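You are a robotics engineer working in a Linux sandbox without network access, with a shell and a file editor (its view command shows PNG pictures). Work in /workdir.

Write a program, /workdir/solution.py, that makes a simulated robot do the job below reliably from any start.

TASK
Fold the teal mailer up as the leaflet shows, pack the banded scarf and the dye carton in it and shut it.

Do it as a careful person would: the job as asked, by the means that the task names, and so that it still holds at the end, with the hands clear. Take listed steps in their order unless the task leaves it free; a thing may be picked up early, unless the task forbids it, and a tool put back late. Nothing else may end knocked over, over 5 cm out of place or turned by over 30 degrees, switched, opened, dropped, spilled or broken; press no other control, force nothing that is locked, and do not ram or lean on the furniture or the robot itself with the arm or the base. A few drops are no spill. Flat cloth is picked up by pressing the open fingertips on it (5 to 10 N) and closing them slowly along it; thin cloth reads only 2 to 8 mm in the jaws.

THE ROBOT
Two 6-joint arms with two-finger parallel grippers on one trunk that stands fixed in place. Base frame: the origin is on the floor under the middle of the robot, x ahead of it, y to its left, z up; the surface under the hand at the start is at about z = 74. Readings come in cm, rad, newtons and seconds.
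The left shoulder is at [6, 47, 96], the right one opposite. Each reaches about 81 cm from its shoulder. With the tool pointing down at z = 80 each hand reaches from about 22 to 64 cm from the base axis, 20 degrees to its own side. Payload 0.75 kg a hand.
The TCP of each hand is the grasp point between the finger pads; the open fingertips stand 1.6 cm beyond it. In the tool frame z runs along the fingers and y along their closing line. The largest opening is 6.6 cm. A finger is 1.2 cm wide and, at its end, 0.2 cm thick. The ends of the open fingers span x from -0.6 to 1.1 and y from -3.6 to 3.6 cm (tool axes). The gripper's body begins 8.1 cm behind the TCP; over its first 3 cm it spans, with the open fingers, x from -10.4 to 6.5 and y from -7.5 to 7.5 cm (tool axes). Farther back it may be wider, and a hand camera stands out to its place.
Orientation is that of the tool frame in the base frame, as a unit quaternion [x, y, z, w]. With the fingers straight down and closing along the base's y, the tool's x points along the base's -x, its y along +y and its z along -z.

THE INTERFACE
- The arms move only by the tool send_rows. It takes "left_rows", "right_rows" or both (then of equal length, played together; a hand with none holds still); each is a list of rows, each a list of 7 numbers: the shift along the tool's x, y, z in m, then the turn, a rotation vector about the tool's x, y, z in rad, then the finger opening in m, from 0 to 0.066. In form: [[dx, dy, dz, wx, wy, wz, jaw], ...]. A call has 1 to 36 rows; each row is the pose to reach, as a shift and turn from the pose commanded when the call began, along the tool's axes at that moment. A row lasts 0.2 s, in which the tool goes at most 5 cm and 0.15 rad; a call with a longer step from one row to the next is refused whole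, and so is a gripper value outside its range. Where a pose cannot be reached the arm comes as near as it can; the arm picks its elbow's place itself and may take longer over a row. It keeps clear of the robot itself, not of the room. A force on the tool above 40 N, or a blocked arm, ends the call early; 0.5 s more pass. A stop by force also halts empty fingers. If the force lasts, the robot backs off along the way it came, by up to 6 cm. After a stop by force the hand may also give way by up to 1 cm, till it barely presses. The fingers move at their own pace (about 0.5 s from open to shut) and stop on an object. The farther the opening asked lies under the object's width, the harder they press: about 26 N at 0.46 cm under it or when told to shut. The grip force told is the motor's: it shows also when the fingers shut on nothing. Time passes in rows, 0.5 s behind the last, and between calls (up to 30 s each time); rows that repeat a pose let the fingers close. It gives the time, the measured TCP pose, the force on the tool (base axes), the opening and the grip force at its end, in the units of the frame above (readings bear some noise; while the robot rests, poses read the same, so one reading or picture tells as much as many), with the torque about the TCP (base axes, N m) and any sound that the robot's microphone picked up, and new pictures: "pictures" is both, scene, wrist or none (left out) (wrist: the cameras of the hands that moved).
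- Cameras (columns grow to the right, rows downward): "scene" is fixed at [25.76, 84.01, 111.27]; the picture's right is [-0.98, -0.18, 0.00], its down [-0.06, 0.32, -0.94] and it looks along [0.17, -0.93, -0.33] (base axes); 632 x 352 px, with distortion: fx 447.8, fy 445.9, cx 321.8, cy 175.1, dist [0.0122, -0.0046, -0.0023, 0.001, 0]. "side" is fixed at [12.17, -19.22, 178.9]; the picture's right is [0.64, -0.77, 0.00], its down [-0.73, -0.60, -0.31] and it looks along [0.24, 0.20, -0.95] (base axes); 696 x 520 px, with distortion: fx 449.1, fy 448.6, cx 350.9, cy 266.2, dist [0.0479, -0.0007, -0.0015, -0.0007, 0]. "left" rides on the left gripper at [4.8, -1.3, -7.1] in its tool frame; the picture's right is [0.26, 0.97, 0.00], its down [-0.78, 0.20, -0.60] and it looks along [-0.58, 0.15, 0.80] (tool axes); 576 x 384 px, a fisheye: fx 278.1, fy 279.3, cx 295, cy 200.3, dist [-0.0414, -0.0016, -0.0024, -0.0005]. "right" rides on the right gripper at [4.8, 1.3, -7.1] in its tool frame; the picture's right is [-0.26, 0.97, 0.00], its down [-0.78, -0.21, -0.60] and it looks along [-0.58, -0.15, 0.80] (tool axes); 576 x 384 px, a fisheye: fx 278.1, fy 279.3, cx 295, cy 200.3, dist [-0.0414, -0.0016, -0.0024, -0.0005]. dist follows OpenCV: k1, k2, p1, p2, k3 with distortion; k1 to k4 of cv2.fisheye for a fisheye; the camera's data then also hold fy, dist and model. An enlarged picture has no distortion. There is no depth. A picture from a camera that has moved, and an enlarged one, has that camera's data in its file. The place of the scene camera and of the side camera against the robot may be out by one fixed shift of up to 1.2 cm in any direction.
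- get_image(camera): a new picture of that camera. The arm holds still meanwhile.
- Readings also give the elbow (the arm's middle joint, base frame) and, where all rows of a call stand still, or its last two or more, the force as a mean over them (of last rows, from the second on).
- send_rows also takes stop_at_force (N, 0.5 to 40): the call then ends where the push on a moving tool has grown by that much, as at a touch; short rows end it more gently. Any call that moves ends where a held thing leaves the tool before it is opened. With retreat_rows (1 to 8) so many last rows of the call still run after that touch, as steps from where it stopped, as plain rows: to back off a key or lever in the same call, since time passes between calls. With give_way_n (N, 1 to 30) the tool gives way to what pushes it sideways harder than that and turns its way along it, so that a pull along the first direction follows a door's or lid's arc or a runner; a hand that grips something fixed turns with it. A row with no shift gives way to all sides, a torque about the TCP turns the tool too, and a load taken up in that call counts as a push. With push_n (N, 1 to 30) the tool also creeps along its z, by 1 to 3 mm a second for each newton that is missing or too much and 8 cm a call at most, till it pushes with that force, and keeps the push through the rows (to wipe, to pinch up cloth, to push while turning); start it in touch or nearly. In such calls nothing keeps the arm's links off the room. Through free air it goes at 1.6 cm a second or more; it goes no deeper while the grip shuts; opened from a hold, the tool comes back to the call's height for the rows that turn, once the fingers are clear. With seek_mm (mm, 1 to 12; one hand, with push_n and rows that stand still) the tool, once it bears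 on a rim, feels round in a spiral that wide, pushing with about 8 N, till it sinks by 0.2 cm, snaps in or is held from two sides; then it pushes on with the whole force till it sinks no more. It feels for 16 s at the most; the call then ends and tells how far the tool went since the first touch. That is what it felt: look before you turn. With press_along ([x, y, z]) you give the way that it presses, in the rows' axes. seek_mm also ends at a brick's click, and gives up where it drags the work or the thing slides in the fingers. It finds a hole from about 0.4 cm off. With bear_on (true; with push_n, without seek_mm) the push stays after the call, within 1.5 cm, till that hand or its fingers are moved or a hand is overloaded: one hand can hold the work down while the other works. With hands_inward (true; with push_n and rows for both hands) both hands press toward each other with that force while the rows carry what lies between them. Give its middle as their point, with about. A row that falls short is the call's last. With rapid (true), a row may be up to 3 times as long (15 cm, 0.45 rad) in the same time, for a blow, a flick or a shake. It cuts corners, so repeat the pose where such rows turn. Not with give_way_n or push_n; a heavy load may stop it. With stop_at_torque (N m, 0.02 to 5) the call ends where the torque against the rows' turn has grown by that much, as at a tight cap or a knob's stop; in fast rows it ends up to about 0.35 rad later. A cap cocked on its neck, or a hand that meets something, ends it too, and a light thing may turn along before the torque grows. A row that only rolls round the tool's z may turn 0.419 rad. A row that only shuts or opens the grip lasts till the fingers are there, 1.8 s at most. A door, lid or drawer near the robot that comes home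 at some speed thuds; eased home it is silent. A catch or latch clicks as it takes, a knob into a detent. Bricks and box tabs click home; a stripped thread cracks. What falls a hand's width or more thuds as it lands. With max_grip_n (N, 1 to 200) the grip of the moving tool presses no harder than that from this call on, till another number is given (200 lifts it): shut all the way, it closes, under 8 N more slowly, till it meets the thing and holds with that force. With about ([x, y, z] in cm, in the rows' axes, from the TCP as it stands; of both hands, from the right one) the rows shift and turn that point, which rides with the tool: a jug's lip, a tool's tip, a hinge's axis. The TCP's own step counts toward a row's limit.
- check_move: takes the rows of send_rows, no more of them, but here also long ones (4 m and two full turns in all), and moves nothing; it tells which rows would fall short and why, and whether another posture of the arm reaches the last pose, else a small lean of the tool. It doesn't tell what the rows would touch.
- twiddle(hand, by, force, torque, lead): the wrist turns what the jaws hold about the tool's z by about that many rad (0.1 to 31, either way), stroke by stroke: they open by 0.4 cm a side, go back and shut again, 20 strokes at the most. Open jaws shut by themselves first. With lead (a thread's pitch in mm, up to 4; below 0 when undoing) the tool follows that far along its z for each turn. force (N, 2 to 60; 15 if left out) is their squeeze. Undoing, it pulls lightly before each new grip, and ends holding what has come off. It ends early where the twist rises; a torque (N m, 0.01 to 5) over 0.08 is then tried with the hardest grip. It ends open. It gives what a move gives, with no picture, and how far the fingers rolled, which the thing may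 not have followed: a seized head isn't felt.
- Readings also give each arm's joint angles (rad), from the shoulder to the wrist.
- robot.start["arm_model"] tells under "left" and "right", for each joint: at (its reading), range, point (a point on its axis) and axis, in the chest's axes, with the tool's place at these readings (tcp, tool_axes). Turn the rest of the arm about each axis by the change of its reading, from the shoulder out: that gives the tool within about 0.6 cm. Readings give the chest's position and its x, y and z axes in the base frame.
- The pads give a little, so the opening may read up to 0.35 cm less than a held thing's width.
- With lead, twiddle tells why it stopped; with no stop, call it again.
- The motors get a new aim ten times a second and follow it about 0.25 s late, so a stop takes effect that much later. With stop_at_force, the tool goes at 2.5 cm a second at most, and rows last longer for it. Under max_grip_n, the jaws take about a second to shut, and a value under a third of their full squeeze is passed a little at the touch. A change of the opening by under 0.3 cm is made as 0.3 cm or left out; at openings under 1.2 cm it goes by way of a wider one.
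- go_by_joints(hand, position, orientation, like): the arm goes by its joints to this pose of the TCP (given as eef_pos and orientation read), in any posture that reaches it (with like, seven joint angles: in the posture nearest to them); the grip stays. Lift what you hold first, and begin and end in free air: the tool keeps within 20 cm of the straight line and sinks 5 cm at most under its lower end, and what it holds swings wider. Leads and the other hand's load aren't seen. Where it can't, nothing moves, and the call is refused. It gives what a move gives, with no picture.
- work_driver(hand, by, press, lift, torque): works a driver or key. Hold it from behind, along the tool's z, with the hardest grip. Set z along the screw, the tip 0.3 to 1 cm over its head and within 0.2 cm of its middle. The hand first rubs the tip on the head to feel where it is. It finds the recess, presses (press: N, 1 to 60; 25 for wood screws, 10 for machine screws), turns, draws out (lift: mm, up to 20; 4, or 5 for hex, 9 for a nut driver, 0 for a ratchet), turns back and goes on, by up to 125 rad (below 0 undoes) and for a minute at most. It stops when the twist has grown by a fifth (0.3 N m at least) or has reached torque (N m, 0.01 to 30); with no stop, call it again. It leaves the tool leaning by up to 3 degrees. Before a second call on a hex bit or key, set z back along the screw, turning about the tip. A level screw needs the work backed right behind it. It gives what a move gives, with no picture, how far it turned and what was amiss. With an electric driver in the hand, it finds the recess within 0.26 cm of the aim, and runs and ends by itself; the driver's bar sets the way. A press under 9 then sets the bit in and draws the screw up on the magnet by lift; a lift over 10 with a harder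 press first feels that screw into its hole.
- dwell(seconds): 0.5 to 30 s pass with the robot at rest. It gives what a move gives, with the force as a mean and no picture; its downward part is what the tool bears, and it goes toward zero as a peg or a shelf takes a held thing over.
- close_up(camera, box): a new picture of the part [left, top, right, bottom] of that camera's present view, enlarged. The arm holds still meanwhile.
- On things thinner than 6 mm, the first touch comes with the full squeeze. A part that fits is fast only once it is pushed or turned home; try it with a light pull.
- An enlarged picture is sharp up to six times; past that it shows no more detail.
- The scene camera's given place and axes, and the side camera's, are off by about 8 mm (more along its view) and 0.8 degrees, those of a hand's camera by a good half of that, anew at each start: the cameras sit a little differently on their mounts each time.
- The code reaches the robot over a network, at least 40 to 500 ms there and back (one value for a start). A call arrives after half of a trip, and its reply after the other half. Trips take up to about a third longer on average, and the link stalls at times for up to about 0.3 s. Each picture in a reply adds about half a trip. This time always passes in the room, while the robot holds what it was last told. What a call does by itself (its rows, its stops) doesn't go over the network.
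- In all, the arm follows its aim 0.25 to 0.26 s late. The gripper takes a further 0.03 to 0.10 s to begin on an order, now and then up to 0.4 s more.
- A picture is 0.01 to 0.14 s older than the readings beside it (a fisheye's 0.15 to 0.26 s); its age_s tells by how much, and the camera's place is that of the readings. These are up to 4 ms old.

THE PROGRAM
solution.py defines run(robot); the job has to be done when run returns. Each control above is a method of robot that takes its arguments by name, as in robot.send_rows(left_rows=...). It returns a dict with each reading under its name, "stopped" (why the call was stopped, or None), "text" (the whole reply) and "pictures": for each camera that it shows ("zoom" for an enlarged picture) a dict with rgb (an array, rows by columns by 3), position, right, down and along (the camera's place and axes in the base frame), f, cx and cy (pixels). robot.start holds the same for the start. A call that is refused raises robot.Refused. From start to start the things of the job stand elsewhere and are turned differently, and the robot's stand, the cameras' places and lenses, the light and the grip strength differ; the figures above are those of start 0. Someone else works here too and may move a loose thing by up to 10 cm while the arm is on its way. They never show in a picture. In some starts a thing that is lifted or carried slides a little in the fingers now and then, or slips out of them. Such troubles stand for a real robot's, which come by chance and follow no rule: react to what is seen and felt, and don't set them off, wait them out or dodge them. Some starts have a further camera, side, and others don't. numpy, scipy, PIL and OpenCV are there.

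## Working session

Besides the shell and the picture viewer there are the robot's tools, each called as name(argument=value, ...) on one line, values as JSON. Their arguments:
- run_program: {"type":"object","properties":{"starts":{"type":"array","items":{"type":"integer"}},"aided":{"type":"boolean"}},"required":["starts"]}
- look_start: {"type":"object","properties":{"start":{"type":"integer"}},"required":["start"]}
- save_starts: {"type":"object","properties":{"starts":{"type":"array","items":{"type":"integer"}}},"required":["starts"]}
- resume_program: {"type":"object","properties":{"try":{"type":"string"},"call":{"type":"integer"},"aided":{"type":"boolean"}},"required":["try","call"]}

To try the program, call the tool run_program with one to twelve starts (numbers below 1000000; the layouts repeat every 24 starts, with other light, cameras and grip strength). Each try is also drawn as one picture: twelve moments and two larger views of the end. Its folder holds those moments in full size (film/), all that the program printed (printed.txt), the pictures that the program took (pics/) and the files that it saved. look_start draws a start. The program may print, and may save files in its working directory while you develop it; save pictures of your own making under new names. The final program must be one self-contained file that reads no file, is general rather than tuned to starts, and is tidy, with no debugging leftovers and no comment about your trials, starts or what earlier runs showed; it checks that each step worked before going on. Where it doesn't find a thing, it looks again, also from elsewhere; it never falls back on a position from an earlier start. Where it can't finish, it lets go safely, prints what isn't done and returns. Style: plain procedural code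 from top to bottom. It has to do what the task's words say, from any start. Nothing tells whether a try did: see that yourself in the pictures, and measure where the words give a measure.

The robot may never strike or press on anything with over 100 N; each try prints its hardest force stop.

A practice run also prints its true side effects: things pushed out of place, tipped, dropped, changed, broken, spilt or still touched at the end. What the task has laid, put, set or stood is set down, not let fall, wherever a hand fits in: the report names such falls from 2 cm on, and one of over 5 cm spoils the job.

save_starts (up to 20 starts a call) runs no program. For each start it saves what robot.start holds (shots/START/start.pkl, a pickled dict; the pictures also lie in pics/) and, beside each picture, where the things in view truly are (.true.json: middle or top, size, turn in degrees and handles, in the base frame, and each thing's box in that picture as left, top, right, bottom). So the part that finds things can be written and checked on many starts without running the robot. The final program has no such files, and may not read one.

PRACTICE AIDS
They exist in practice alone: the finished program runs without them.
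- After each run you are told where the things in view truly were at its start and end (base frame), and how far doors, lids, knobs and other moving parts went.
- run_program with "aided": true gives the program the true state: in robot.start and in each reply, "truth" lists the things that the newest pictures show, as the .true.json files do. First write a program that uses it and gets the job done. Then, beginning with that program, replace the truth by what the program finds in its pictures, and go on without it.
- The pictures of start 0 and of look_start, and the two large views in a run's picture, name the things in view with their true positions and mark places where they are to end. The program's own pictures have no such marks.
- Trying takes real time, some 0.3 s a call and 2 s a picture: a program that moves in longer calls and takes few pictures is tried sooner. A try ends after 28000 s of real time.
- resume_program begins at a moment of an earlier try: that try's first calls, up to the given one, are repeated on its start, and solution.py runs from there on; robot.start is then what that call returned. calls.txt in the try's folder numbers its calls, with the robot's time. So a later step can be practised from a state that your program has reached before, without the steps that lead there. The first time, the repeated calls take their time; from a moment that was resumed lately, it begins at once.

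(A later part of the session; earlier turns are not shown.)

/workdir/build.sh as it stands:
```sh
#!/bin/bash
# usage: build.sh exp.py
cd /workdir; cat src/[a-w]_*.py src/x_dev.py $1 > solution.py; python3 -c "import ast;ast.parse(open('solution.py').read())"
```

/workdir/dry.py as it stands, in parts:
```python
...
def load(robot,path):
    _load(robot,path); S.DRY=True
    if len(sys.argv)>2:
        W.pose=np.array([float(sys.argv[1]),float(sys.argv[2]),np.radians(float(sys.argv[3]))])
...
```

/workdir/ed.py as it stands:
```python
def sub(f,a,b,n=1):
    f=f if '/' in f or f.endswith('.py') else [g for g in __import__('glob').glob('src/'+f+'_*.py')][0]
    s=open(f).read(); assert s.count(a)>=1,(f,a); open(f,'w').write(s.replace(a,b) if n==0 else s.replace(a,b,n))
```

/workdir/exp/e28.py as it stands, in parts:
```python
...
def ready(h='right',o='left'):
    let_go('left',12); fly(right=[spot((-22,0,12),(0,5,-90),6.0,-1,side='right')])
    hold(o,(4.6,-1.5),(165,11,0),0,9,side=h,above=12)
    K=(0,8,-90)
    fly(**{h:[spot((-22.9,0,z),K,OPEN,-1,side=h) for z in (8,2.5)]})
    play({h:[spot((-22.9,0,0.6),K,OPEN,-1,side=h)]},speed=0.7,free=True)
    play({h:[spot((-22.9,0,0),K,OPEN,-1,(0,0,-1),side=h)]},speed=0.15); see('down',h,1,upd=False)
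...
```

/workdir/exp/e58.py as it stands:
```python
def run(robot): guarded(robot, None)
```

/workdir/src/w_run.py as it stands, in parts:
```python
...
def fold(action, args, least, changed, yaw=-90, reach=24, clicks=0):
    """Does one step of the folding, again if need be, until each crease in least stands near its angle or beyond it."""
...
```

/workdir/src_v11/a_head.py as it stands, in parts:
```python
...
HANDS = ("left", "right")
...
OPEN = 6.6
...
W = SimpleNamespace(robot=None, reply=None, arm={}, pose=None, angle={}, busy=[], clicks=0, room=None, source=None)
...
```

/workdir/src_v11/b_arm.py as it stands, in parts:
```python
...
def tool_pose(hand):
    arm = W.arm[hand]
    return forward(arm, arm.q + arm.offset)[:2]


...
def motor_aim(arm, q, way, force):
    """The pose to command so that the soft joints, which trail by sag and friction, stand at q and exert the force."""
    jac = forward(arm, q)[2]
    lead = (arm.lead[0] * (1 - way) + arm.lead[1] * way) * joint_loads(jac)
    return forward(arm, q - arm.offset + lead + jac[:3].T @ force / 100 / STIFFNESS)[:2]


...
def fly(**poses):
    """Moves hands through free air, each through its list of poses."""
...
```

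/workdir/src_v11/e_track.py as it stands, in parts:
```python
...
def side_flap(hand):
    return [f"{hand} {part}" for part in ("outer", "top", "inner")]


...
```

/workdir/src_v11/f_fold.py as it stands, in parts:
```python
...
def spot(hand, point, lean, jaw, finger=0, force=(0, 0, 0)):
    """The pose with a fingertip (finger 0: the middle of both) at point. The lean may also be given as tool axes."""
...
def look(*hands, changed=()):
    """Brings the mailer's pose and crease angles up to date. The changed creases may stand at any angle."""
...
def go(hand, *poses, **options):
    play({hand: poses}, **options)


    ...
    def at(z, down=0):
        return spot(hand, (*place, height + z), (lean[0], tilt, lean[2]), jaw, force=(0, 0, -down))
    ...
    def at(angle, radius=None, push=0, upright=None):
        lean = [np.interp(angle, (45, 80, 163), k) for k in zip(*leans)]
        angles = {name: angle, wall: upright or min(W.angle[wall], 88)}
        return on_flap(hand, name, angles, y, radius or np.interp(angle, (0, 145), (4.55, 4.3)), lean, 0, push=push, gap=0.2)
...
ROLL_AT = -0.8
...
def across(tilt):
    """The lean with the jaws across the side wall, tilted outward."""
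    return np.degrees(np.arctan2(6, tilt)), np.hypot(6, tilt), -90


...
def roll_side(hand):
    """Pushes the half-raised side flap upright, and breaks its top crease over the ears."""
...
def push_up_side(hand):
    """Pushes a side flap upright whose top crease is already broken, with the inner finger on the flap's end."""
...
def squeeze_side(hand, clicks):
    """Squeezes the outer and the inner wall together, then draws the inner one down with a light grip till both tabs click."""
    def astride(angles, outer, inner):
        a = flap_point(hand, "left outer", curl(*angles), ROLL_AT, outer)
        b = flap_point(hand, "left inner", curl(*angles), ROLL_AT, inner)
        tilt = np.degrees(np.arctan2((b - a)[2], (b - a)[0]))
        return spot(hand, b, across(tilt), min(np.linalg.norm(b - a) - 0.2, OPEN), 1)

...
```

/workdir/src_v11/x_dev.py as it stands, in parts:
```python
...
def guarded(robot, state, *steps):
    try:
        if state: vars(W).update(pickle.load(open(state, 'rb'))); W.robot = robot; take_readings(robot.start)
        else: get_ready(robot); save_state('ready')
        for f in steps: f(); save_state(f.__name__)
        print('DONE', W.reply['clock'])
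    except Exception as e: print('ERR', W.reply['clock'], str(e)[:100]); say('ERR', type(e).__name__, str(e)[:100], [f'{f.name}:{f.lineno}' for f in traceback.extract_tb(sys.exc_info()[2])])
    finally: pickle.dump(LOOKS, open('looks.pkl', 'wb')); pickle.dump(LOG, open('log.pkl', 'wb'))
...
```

View /workdir/pics/ends.png

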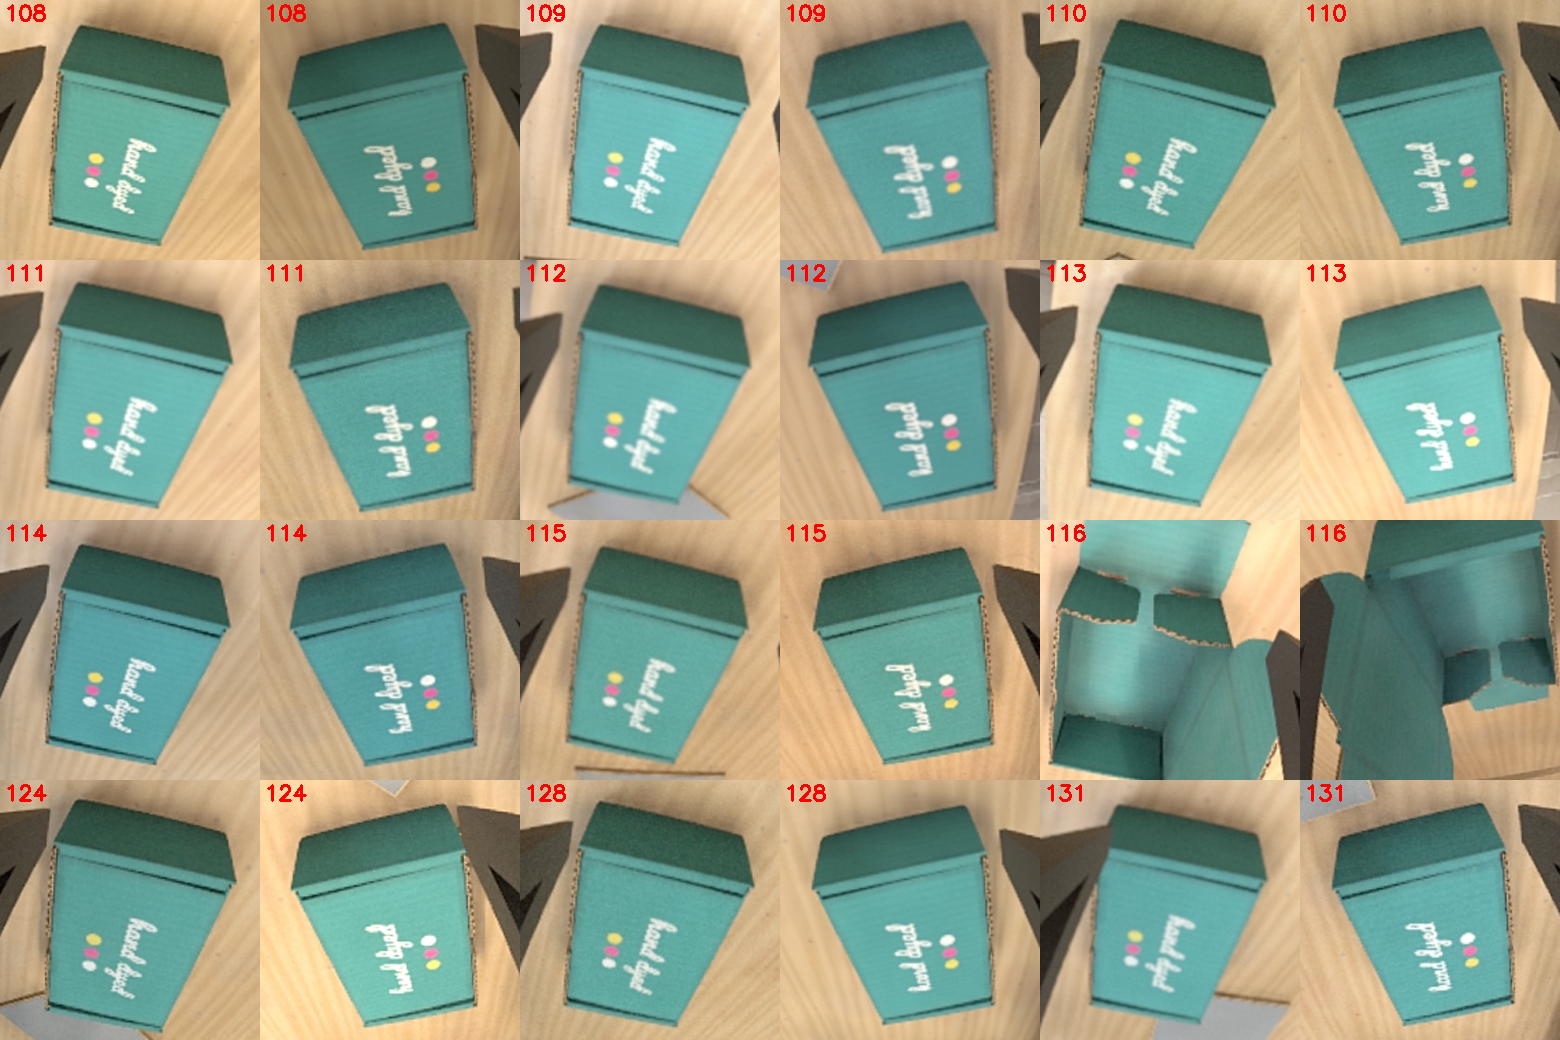

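```bash
cd /workdir; cat mkstate.py; python3 - <<'EOF'
import pickle,glob,numpy as np
np.set_printoptions(precision=1,suppress=True,linewidth=200)
for d in sorted(glob.glob('runs/086_*')+glob.glob('runs/089_*')):
    L=pickle.load(open(d+'/log.pkl','rb')); o=d[5:]; last=None
    for e in L:
        w=e['where'].split()
        if 'squeeze_side:1114' in w or 'squeeze_side:1117' in w:
            r=e['reply']; h='right' if e['arms']['right']['goal'][0][2]<e['arms']['left']['goal'][0][2] else 'left'
            o+=f" | {h[0]}{[k for k in w if 'squeeze' in k][0][-1]} {np.round(r[h+'_force'][2]):.0f}/{np.linalg.norm(r[h+'_force']):.0f}"
    print(o)
EOF
grep -n "def squeeze_side" -A24 solution.py | sed -n 10,20p | cut -c1-120; ./build.sh exp/e58.py
```

```text
"""python3 mkstate.py RUN base.state clock clicks out : W as it was just after the look that ended at clock"""
import pickle,sys,numpy as np
run,base,clock,clicks,out=sys.argv[1:6]; clock=float(clock); d='runs/'+run+'/'
S=pickle.load(open(d+base,'rb')); L=pickle.load(open(d+'log.pkl','rb')); K=pickle.load(open(d+'looks.pkl','rb'))
e=min(L,key=lambda e:abs(e['reply']['clock']-clock)); nxt=[k for k in K if k['clock']>clock+0.3 and k['kind']=='track'][0]
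for h,a in S['arm'].items():
    A=e['arms'][h]
    for k in ('goal','force','jaw','q','offset','lead','command'): setattr(a,k,A[k])
    a.way=np.full(6,0.5)
S['pose']=nxt['pose']; S['angle']=nxt['angle']; S['clicks']=int(clicks)
pickle.dump(S,open(out,'wb')); print(e['reply']['clock'],e['where'],S['pose'],{k:round(v) for k,v in S['angle'].items()})
086_start100 | r4 -4/24 | r7 -7/9 | l4 -4/6 | l7 -8/12
086_start107 | r4 -1/23 | r7 -6/26 | l4 -0/6 | l7 -9/9
086_start84 | r4 -6/13 | r7 -2/13 | l4 -2/12 | l7 -10/13
086_start85 | r4 -5/10 | r7 0/2 | l4 -6/13 | l7 -3/7
086_start86 | r4 -4/7 | r7 -8/10 | l4 -5/11 | l7 -9/10
086_start87 | r4 -6/9 | r7 -2/6 | l4 -1/9 | l7 -8/12
086_start88 | r4 -1/12 | r7 -2/7 | l4 -3/7 | l7 -5/11
086_start89 | r4 -4/7 | r7 -12/14 | l4 -4/13 | l7 -6/10
086_start90 | r4 -2/3 | r7 -0/3 | l4 -1/15 | l7 -1/12
086_start91 | r4 -5/19 | r7 -6/9 | l4 -4/10 | l7 -6/9
086_start92 | r4 -4/7 | r7 -6/8 | l4 -3/12 | l7 -7/11
086_start99 | r4 -4/4 | r7 -7/9 | l4 -3/11 | l7 -8/10
089_start104 | r4 -6/8 | r7 -1/4 | l4 -3/7 | l7 -2/2
089_start105 | r4 -0/11 | r7 0/11 | l4 -7/10 | l7 -1/7
089_start95 | r4 -4/16 | r7 2/5 | l4 -4/14 | l7 1/3
1111-        return spot(hand, (max(jaw, 1) / 2 - 9.5, ROLL_AT, z), across(0), jaw, force=(0, 0, -down))
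1112-    go(hand, astride((90, 88, 45), 3.0, 3.2), astride((90, 88, 55), 2.0, 4.6), speed=0.5)
1113-    for low, grip in ((1.6, 12), (1.3, 15), (1.6, 9), (1.1, 12), (1.4, 17)):
1114-        go(hand, at(low + 0.2, 2.6), at(low, 2.0), at(low + 0.2, 1.4), at(low + 0.5, 0.5), speed=0.2, hold=2)
1115-        go(hand, at(low + 0.5, 1.3), at(2.5, 1.3), speed=0.4, hold=2)
1116-        go(hand, at(2.5, 0), hold=6, max_grip_n=grip)
1117-        go(hand, at(0.9, 0, 5), at(0.9, 0, 5), at(0.9, 0, 5), at(1.3, 0), speed=0.3)
1118-        go(hand, spot(hand, (-9, ROLL_AT, 1.5), across(0), 2.5), hold=3, max_grip_n=200)
1119-        if W.clicks >= clicks:
1120-            break
1121-    go(hand, spot(hand, (-9, ROLL_AT, 8.5), across(0), 2.5), speed=2, free=True)
```

run_program(starts=[116])

```text
start 116: the program ran to its end; ended at 104 s after 50 calls; force stops 0; side effects: none; picture: runs/091_start116/film.png
truly, at the start (base frame, cm): teal mailer middle [34.5, 1.5, 74.1], turned -65.0 degrees; banded scarf middle [40.5, -34.2, 75.8], turned 97.0 degrees; teal mailer inside top [34.9, 1.6, 74.3], turned -65.0 degrees; dye carton middle [50.5, -33.7, 75.8], turned 88.0 degrees; teal mailer front wall middle [26.6, -2.3, 74.1], turned to 0.0 degrees (shut 90.0, open 0.0); teal mailer left front ear middle [21.8, 8.2, 74.1], turned to -0.0 degrees (shut 90.0, open 0.0); teal mailer left outer wall middle [29.2, 12.8, 74.1], turned to -0.0 degrees (shut 90.0, open 0.0); teal mailer right front ear middle [31.6, -12.6, 74.1], turned to -0.0 degrees (shut 90.0, open 0.0); teal mailer back wall middle [42.5, 5.2, 74.1], turned to -0.0 degrees (shut 90.0, open 0.0); teal mailer right outer wall middle [39.8, -9.9, 74.1], turned to -0.0 degrees (shut 90.0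, open 0.0); teal mailer left wall top middle [27.7, 15.9, 74.1], turned to 0.0 degrees (shut 90.0, open 0.0); teal mailer left back ear middle [37.5, 15.5, 74.1], turned to 0.0 degrees (shut 90.0, open 0.0); teal mailer right wall top middle [41.3, -13.0, 74.1], turned to 0.0 degrees (shut 90.0, open 0.0); teal mailer right back ear middle [47.3, -5.3, 74.1], turned to 0.0 degrees (shut 90.0, open 0.0); teal mailer left inner wall middle [26.3, 19.0, 74.1], turned to 0.0 degrees (shut 90.0, open 0.0); teal mailer right inner wall middle [42.8, -16.1, 74.1], turned to 0.0 degrees (shut 90.0, open 0.0)
truly, at the end (base frame, cm): teal mailer middle [36.8, 5.5, 74.2], turned -88.0 degrees; banded scarf middle [40.5, -34.2, 75.8], turned 97.0 degrees; teal mailer inside top [37.2, 5.5, 74.3], turned -88.0 degrees; dye carton middle [50.5, -33.7, 75.8], turned 88.0 degrees; teal mailer right outer wall middle [37.2, -7.0, 74.2], turned to -0.0 degrees (shut 90.0, open 0.0); teal mailer left outer wall middle [36.3, 18.0, 74.2], turned to 0.0 degrees (shut 90.0, open 0.0); teal mailer right wall top middle [37.4, -10.5, 74.2], turned to -0.1 degrees (shut 90.0, open 0.0); teal mailer left wall top middle [36.2, 21.5, 74.2], turned to -0.0 degrees (shut 90.0, open 0.0); teal mailer right inner wall middle [37.5, -13.9, 74.2], turned to 0.1 degrees (shut 90.0, open 0.0); teal mailer left inner wall middle [36.1, 24.9, 74.2], turned to 0.0 degrees (shut 90.0, open 0.0); teal mailer right front ear middle [28.5, -6.3, 74.2], turned to 0.0 degrees (shut 90.0, open 0.0); teal mailer left front ear middle [27.7, 16.7, 74.2], turned to 0.1 degrees (shut 90.0, open 0.0); teal mailer right back ear middle [45.9, -5.7, 74.2], turned to 0.0 degrees (shut 90.0, open 0.0); teal mailer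 left back ear middle [45.0, 17.3, 74.2], turned to 0.0 degrees (shut 90.0, open 0.0); teal mailer front wall middle [28.0, 5.2, 74.2], turned to 0.1 degrees (shut 90.0, open 0.0); teal mailer back wall middle [45.6, 5.8, 74.2], turned to -0.0 degrees (shut 90.0, open 0.0)
truly, parts that move: teal mailer front wall turns from 90 (shut) to 0 (open) degrees: 0 at the start, 0 to 0.1 on the way, 0.1 at the end; teal mailer left front ear turns from 90 (shut) to 0 (open) degrees: -0 at the start, -0 to 0.1 on the way, 0.1 at the end; teal mailer left outer wall turns from 90 (shut) to 0 (open) degrees: -0 at the start, -0 to -0 on the way, 0 at the end; teal mailer right front ear turns from 90 (shut) to 0 (open) degrees: -0 at the start, -0 to -0 on the way, 0 at the end; teal mailer back wall turns from 90 (shut) to 0 (open) degrees: -0 at the start, -0 to -0 on the way, -0 at the end; teal mailer right outer wall turns from 90 (shut) to 0 (open) degrees: -0 at the start, -0 to -0 on the way, -0 at the end; teal mailer left wall top turns from 90 (shut) to 0 (open) degrees: 0 at the start, -0.2 to 0 on the way, -0 at the end; teal mailer left back ear turns from 90 (shut) to 0 (open) degrees: 0 at the start, 0 to 0 on the way, 0 at the end
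DONE 103.3
```

```bash
cd /workdir; cp -r src src_v11b; PYTHONPATH=. python3 - <<'EOF'
from ed import sub
sub('f', '''def squeeze_side(hand, clicks):
''', '''def squeeze_side(hand, clicks, rolled_in):
''')
sub('f', '''    go(hand, astride((90, 88, 45), 3.0, 3.2), astride((90, 88, 55), 2.0, 4.6), speed=0.5)
    for low, grip in ((1.6, 12), (1.3, 15), (1.6, 9), (1.1, 12), (1.4, 17)):
        go(hand, at(low + 0.2, 2.6), at(low, 2.0), at(low + 0.2, 1.4), at(low + 0.5, 0.5), speed=0.2, hold=2)
''', '''    if rolled_in:
        fly(**{hand: [spot(hand, (x, ROLL_AT, z), across(0), 3.2) for x, z in ((-18, 12), (-9, 10), (-9, 8))]})
        go(hand, spot(hand, (-9, ROLL_AT, 2.1), across(0), 3.2), speed=1, free=True)
    else:
        go(hand, astride((90, 88, 45), 3.0, 3.2), astride((90, 88, 55), 2.0, 4.6), speed=0.5)
    for tries, (low, grip) in enumerate(((1.6, 12), (1.3, 15), (1.6, 9), (1.1, 12), (1.4, 17))):
        if tries or not rolled_in:
            go(hand, at(low + 0.2, 2.6), at(low, 2.0), at(low + 0.2, 1.4), at(low + 0.5, 0.5), speed=0.2, hold=2)
''')
sub('f', '''    if W.angle[hand + " top"] + W.angle[hand + " inner"] < 60:
        roll_side(hand)
    else:
        push_up_side(hand)
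    squeeze_side(hand, clicks)
''', '''    outer, top, inner = (W.angle[name] for name in side_flap(hand))
    rolled_in = outer + top + inner > 215
    if not rolled_in:
        (roll_side if top + inner < 60 else push_up_side)(hand)
    squeeze_side(hand, clicks, rolled_in)
''')
EOF
cat > exp/e59.py <<'EOF'
def run(robot):
    def prepare():
        for hand, arm in W.arm.items():
            arm.goal, arm.force, arm.way, arm.jaw, arm.lost = tool_pose(hand), np.zeros(3), np.full(6, 0.5), OPEN, True
            arm.command = motor_aim(arm, arm.q + arm.offset, np.full(6, 0.5), np.zeros(3))
        W.pose, W.clicks = np.array([37.1, 5.6, np.radians(-89)]), 0
        W.angle.update({'front': 89, 'back': 87, 'left front ear': 97, 'left back ear': 97, 'right front ear': 95, 'right back ear': 95, 'right outer': 35, 'right top': 4, 'right inner': 21})
        look(*HANDS, changed=side_flap('right'))
    def right():
        flap = side_flap('right')
        fold(latch_side, ['right', 2], {flap[0]: 80, flap[2]: 80}, flap, -90, 12.5, 2)
    guarded(robot, '/workdir/runs/091_start116/ready.state', prepare, right)
EOF
./build.sh exp/e59.py; ls runs/091_start116
```

```text
calls.txt
film
film.png
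log.pkl
log.txt
looks.pkl
pics
printed.txt
ready.state
room.npy
solution.py
```

resume_program(try="090_start116", call=273)

```text
start 116: the program ran to its end; ended at 795 s after 27 calls; force stops 1, the hardest at 40 N; side effects: none; picture: runs/092_start116/film.png
truly, at the start (base frame, cm): teal mailer middle [34.5, 1.5, 74.1], turned -65.0 degrees; banded scarf middle [40.5, -34.2, 75.8], turned 97.0 degrees; teal mailer inside top [34.9, 1.6, 74.3], turned -65.0 degrees; dye carton middle [50.5, -33.7, 75.8], turned 88.0 degrees; teal mailer front wall middle [26.6, -2.3, 74.1], turned to 0.0 degrees (shut 90.0, open 0.0); teal mailer left front ear middle [21.8, 8.2, 74.1], turned to -0.0 degrees (shut 90.0, open 0.0); teal mailer left outer wall middle [29.2, 12.8, 74.1], turned to -0.0 degrees (shut 90.0, open 0.0); teal mailer right front ear middle [31.6, -12.6, 74.1], turned to -0.0 degrees (shut 90.0, open 0.0); teal mailer back wall middle [42.5, 5.2, 74.1], turned to -0.0 degrees (shut 90.0, open 0.0); teal mailer right outer wall middle [39.8, -9.9, 74.1], turned to -0.0 degrees (shut 90.0, open 0.0); teal mailer left wall top middle [27.7, 15.9, 74.1], turned to 0.0 degrees (shut 90.0, open 0.0); teal mailer left back ear middle [37.5, 15.5, 74.1], turned to 0.0 degrees (shut 90.0, open 0.0); teal mailer right wall top middle [41.3, -13.0, 74.1], turned to 0.0 degrees (shut 90.0, open 0.0); teal mailer right back ear middle [47.3, -5.3, 74.1], turned to 0.0 degrees (shut 90.0, open 0.0); teal mailer left inner wall middle [26.3, 19.0, 74.1], turned to 0.0 degrees (shut 90.0, open 0.0); teal mailer right inner wall middle [42.8, -16.1, 74.1], turned to 0.0 degrees (shut 90.0, open 0.0)
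truly, at the end (base frame, cm): teal mailer middle [37.9, 5.5, 74.1], turned -87.0 degrees; banded scarf middle [40.5, -34.2, 75.8], turned 97.0 degrees; teal mailer inside top [38.3, 5.5, 74.3], turned -87.0 degrees; dye carton middle [50.5, -33.7, 75.8], turned 88.0 degrees; teal mailer left lid wing middle [43.3, 16.3, 86.0], turned to -0.6 degrees (shut 90.0, open 0.0); teal mailer right lid wing middle [44.4, -4.7, 86.0], turned to 0.0 degrees (shut 90.0, open 0.0); teal mailer right wall top middle [38.4, -3.6, 80.4], turned to 93.0 degrees (shut 90.0, open 0.0); teal mailer right outer wall middle [38.4, -3.9, 77.3], turned to 89.6 degrees (shut 90.0, open 0.0); teal mailer right inner wall middle [38.4, -3.2, 77.3], turned to 86.4 degrees (shut 90.0, open 0.0); teal mailer right front ear middle [35.2, -3.7, 77.2], turned to 89.5 degrees (shut 90.0, open 0.0); teal mailer tuck flap middle [44.1, 5.8, 94.2], turned to -0.0 degrees (shut 90.0, open 0.0); teal mailer left front ear middle [34.2, 13.8, 77.2], turned to 100.8 degrees (shut 90.0, open 0.0); teal mailer right back ear middle [41.6, -3.4, 77.2], turned to 89.5 degrees (shut 90.0, open 0.0); teal mailer left back ear middle [40.7, 14.2, 77.2], turned to 98.6 degrees (shut 90.0, open 0.0); teal mailer left inner wall middle [36.8, 24.8, 74.2], turned to 0.5 degrees (shut 90.0, open 0.0); teal mailer left wall top middle [37.0, 21.4, 74.2], turned to -0.6 degrees (shut 90.0, open 0.0)
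truly, parts that move: teal mailer front wall turns from 90 (shut) to 0 (open) degrees: 0 at the start, 0 to 145.5 on the way, 90 at the end; teal mailer left front ear turns from 90 (shut) to 0 (open) degrees: -0 at the start, -20.9 to 169 on the way, 100.8 at the end; teal mailer left outer wall turns from 90 (shut) to 0 (open) degrees: -0 at the start, -0 to 0.6 on the way, 0.5 at the end; teal mailer right front ear turns from 90 (shut) to 0 (open) degrees: -0 at the start, -20.6 to 164.2 on the way, 89.5 at the end; teal mailer back wall turns from 90 (shut) to 0 (open) degrees: -0 at the start, -0 to 99.6 on the way, 88.1 at the end; teal mailer right outer wall turns from 90 (shut) to 0 (open) degrees: -0 at the start, -0 to 90.8 on the way, 89.6 at the end; teal mailer left wall top turns from 90 (shut) to 0 (open) degrees: 0 at the start, -0.6 to 1.1 on the way, -0.6 at the end; teal mailer left back ear turns from 90 (shut) to 0 (open) degrees: 0 at the start, -31.7 to 165.5 on the way, 98.6 at the end
DONE 795.1
```

```bash
cd /workdir; ls src; cat runs/092_start116/log.txt | tail -40; wc -l src/*.py
```

```text
a_head.py
b_arm.py
c_model.py
d_cal.py
e_track.py
f_fold.py
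g_stage.py
h_find.py
i_pack.py
w_run.py
x_dev.py
[741] prepare (37.7,5.9,-87) lw=-4 ro=90 rt=90 ri=90 rfe=90 rbe=90
[741] STATE prepare real 1126
[757] right/latch_side/look_while_held (37.9,6.0,-87) 
[770]   TEXT right/latch_side/squeeze_side heard: click, click
[795] right (37.8,5.8,-87) ro=90 rt=90 ri=90
[795] STATE right real 1216
   82 src/a_head.py
  217 src/b_arm.py
  115 src/c_model.py
  168 src/d_cal.py
  161 src/e_track.py
  492 src/f_fold.py
  157 src/g_stage.py
   62 src/h_find.py
  124 src/i_pack.py
  104 src/w_run.py
   89 src/x_dev.py
 1771 total
```

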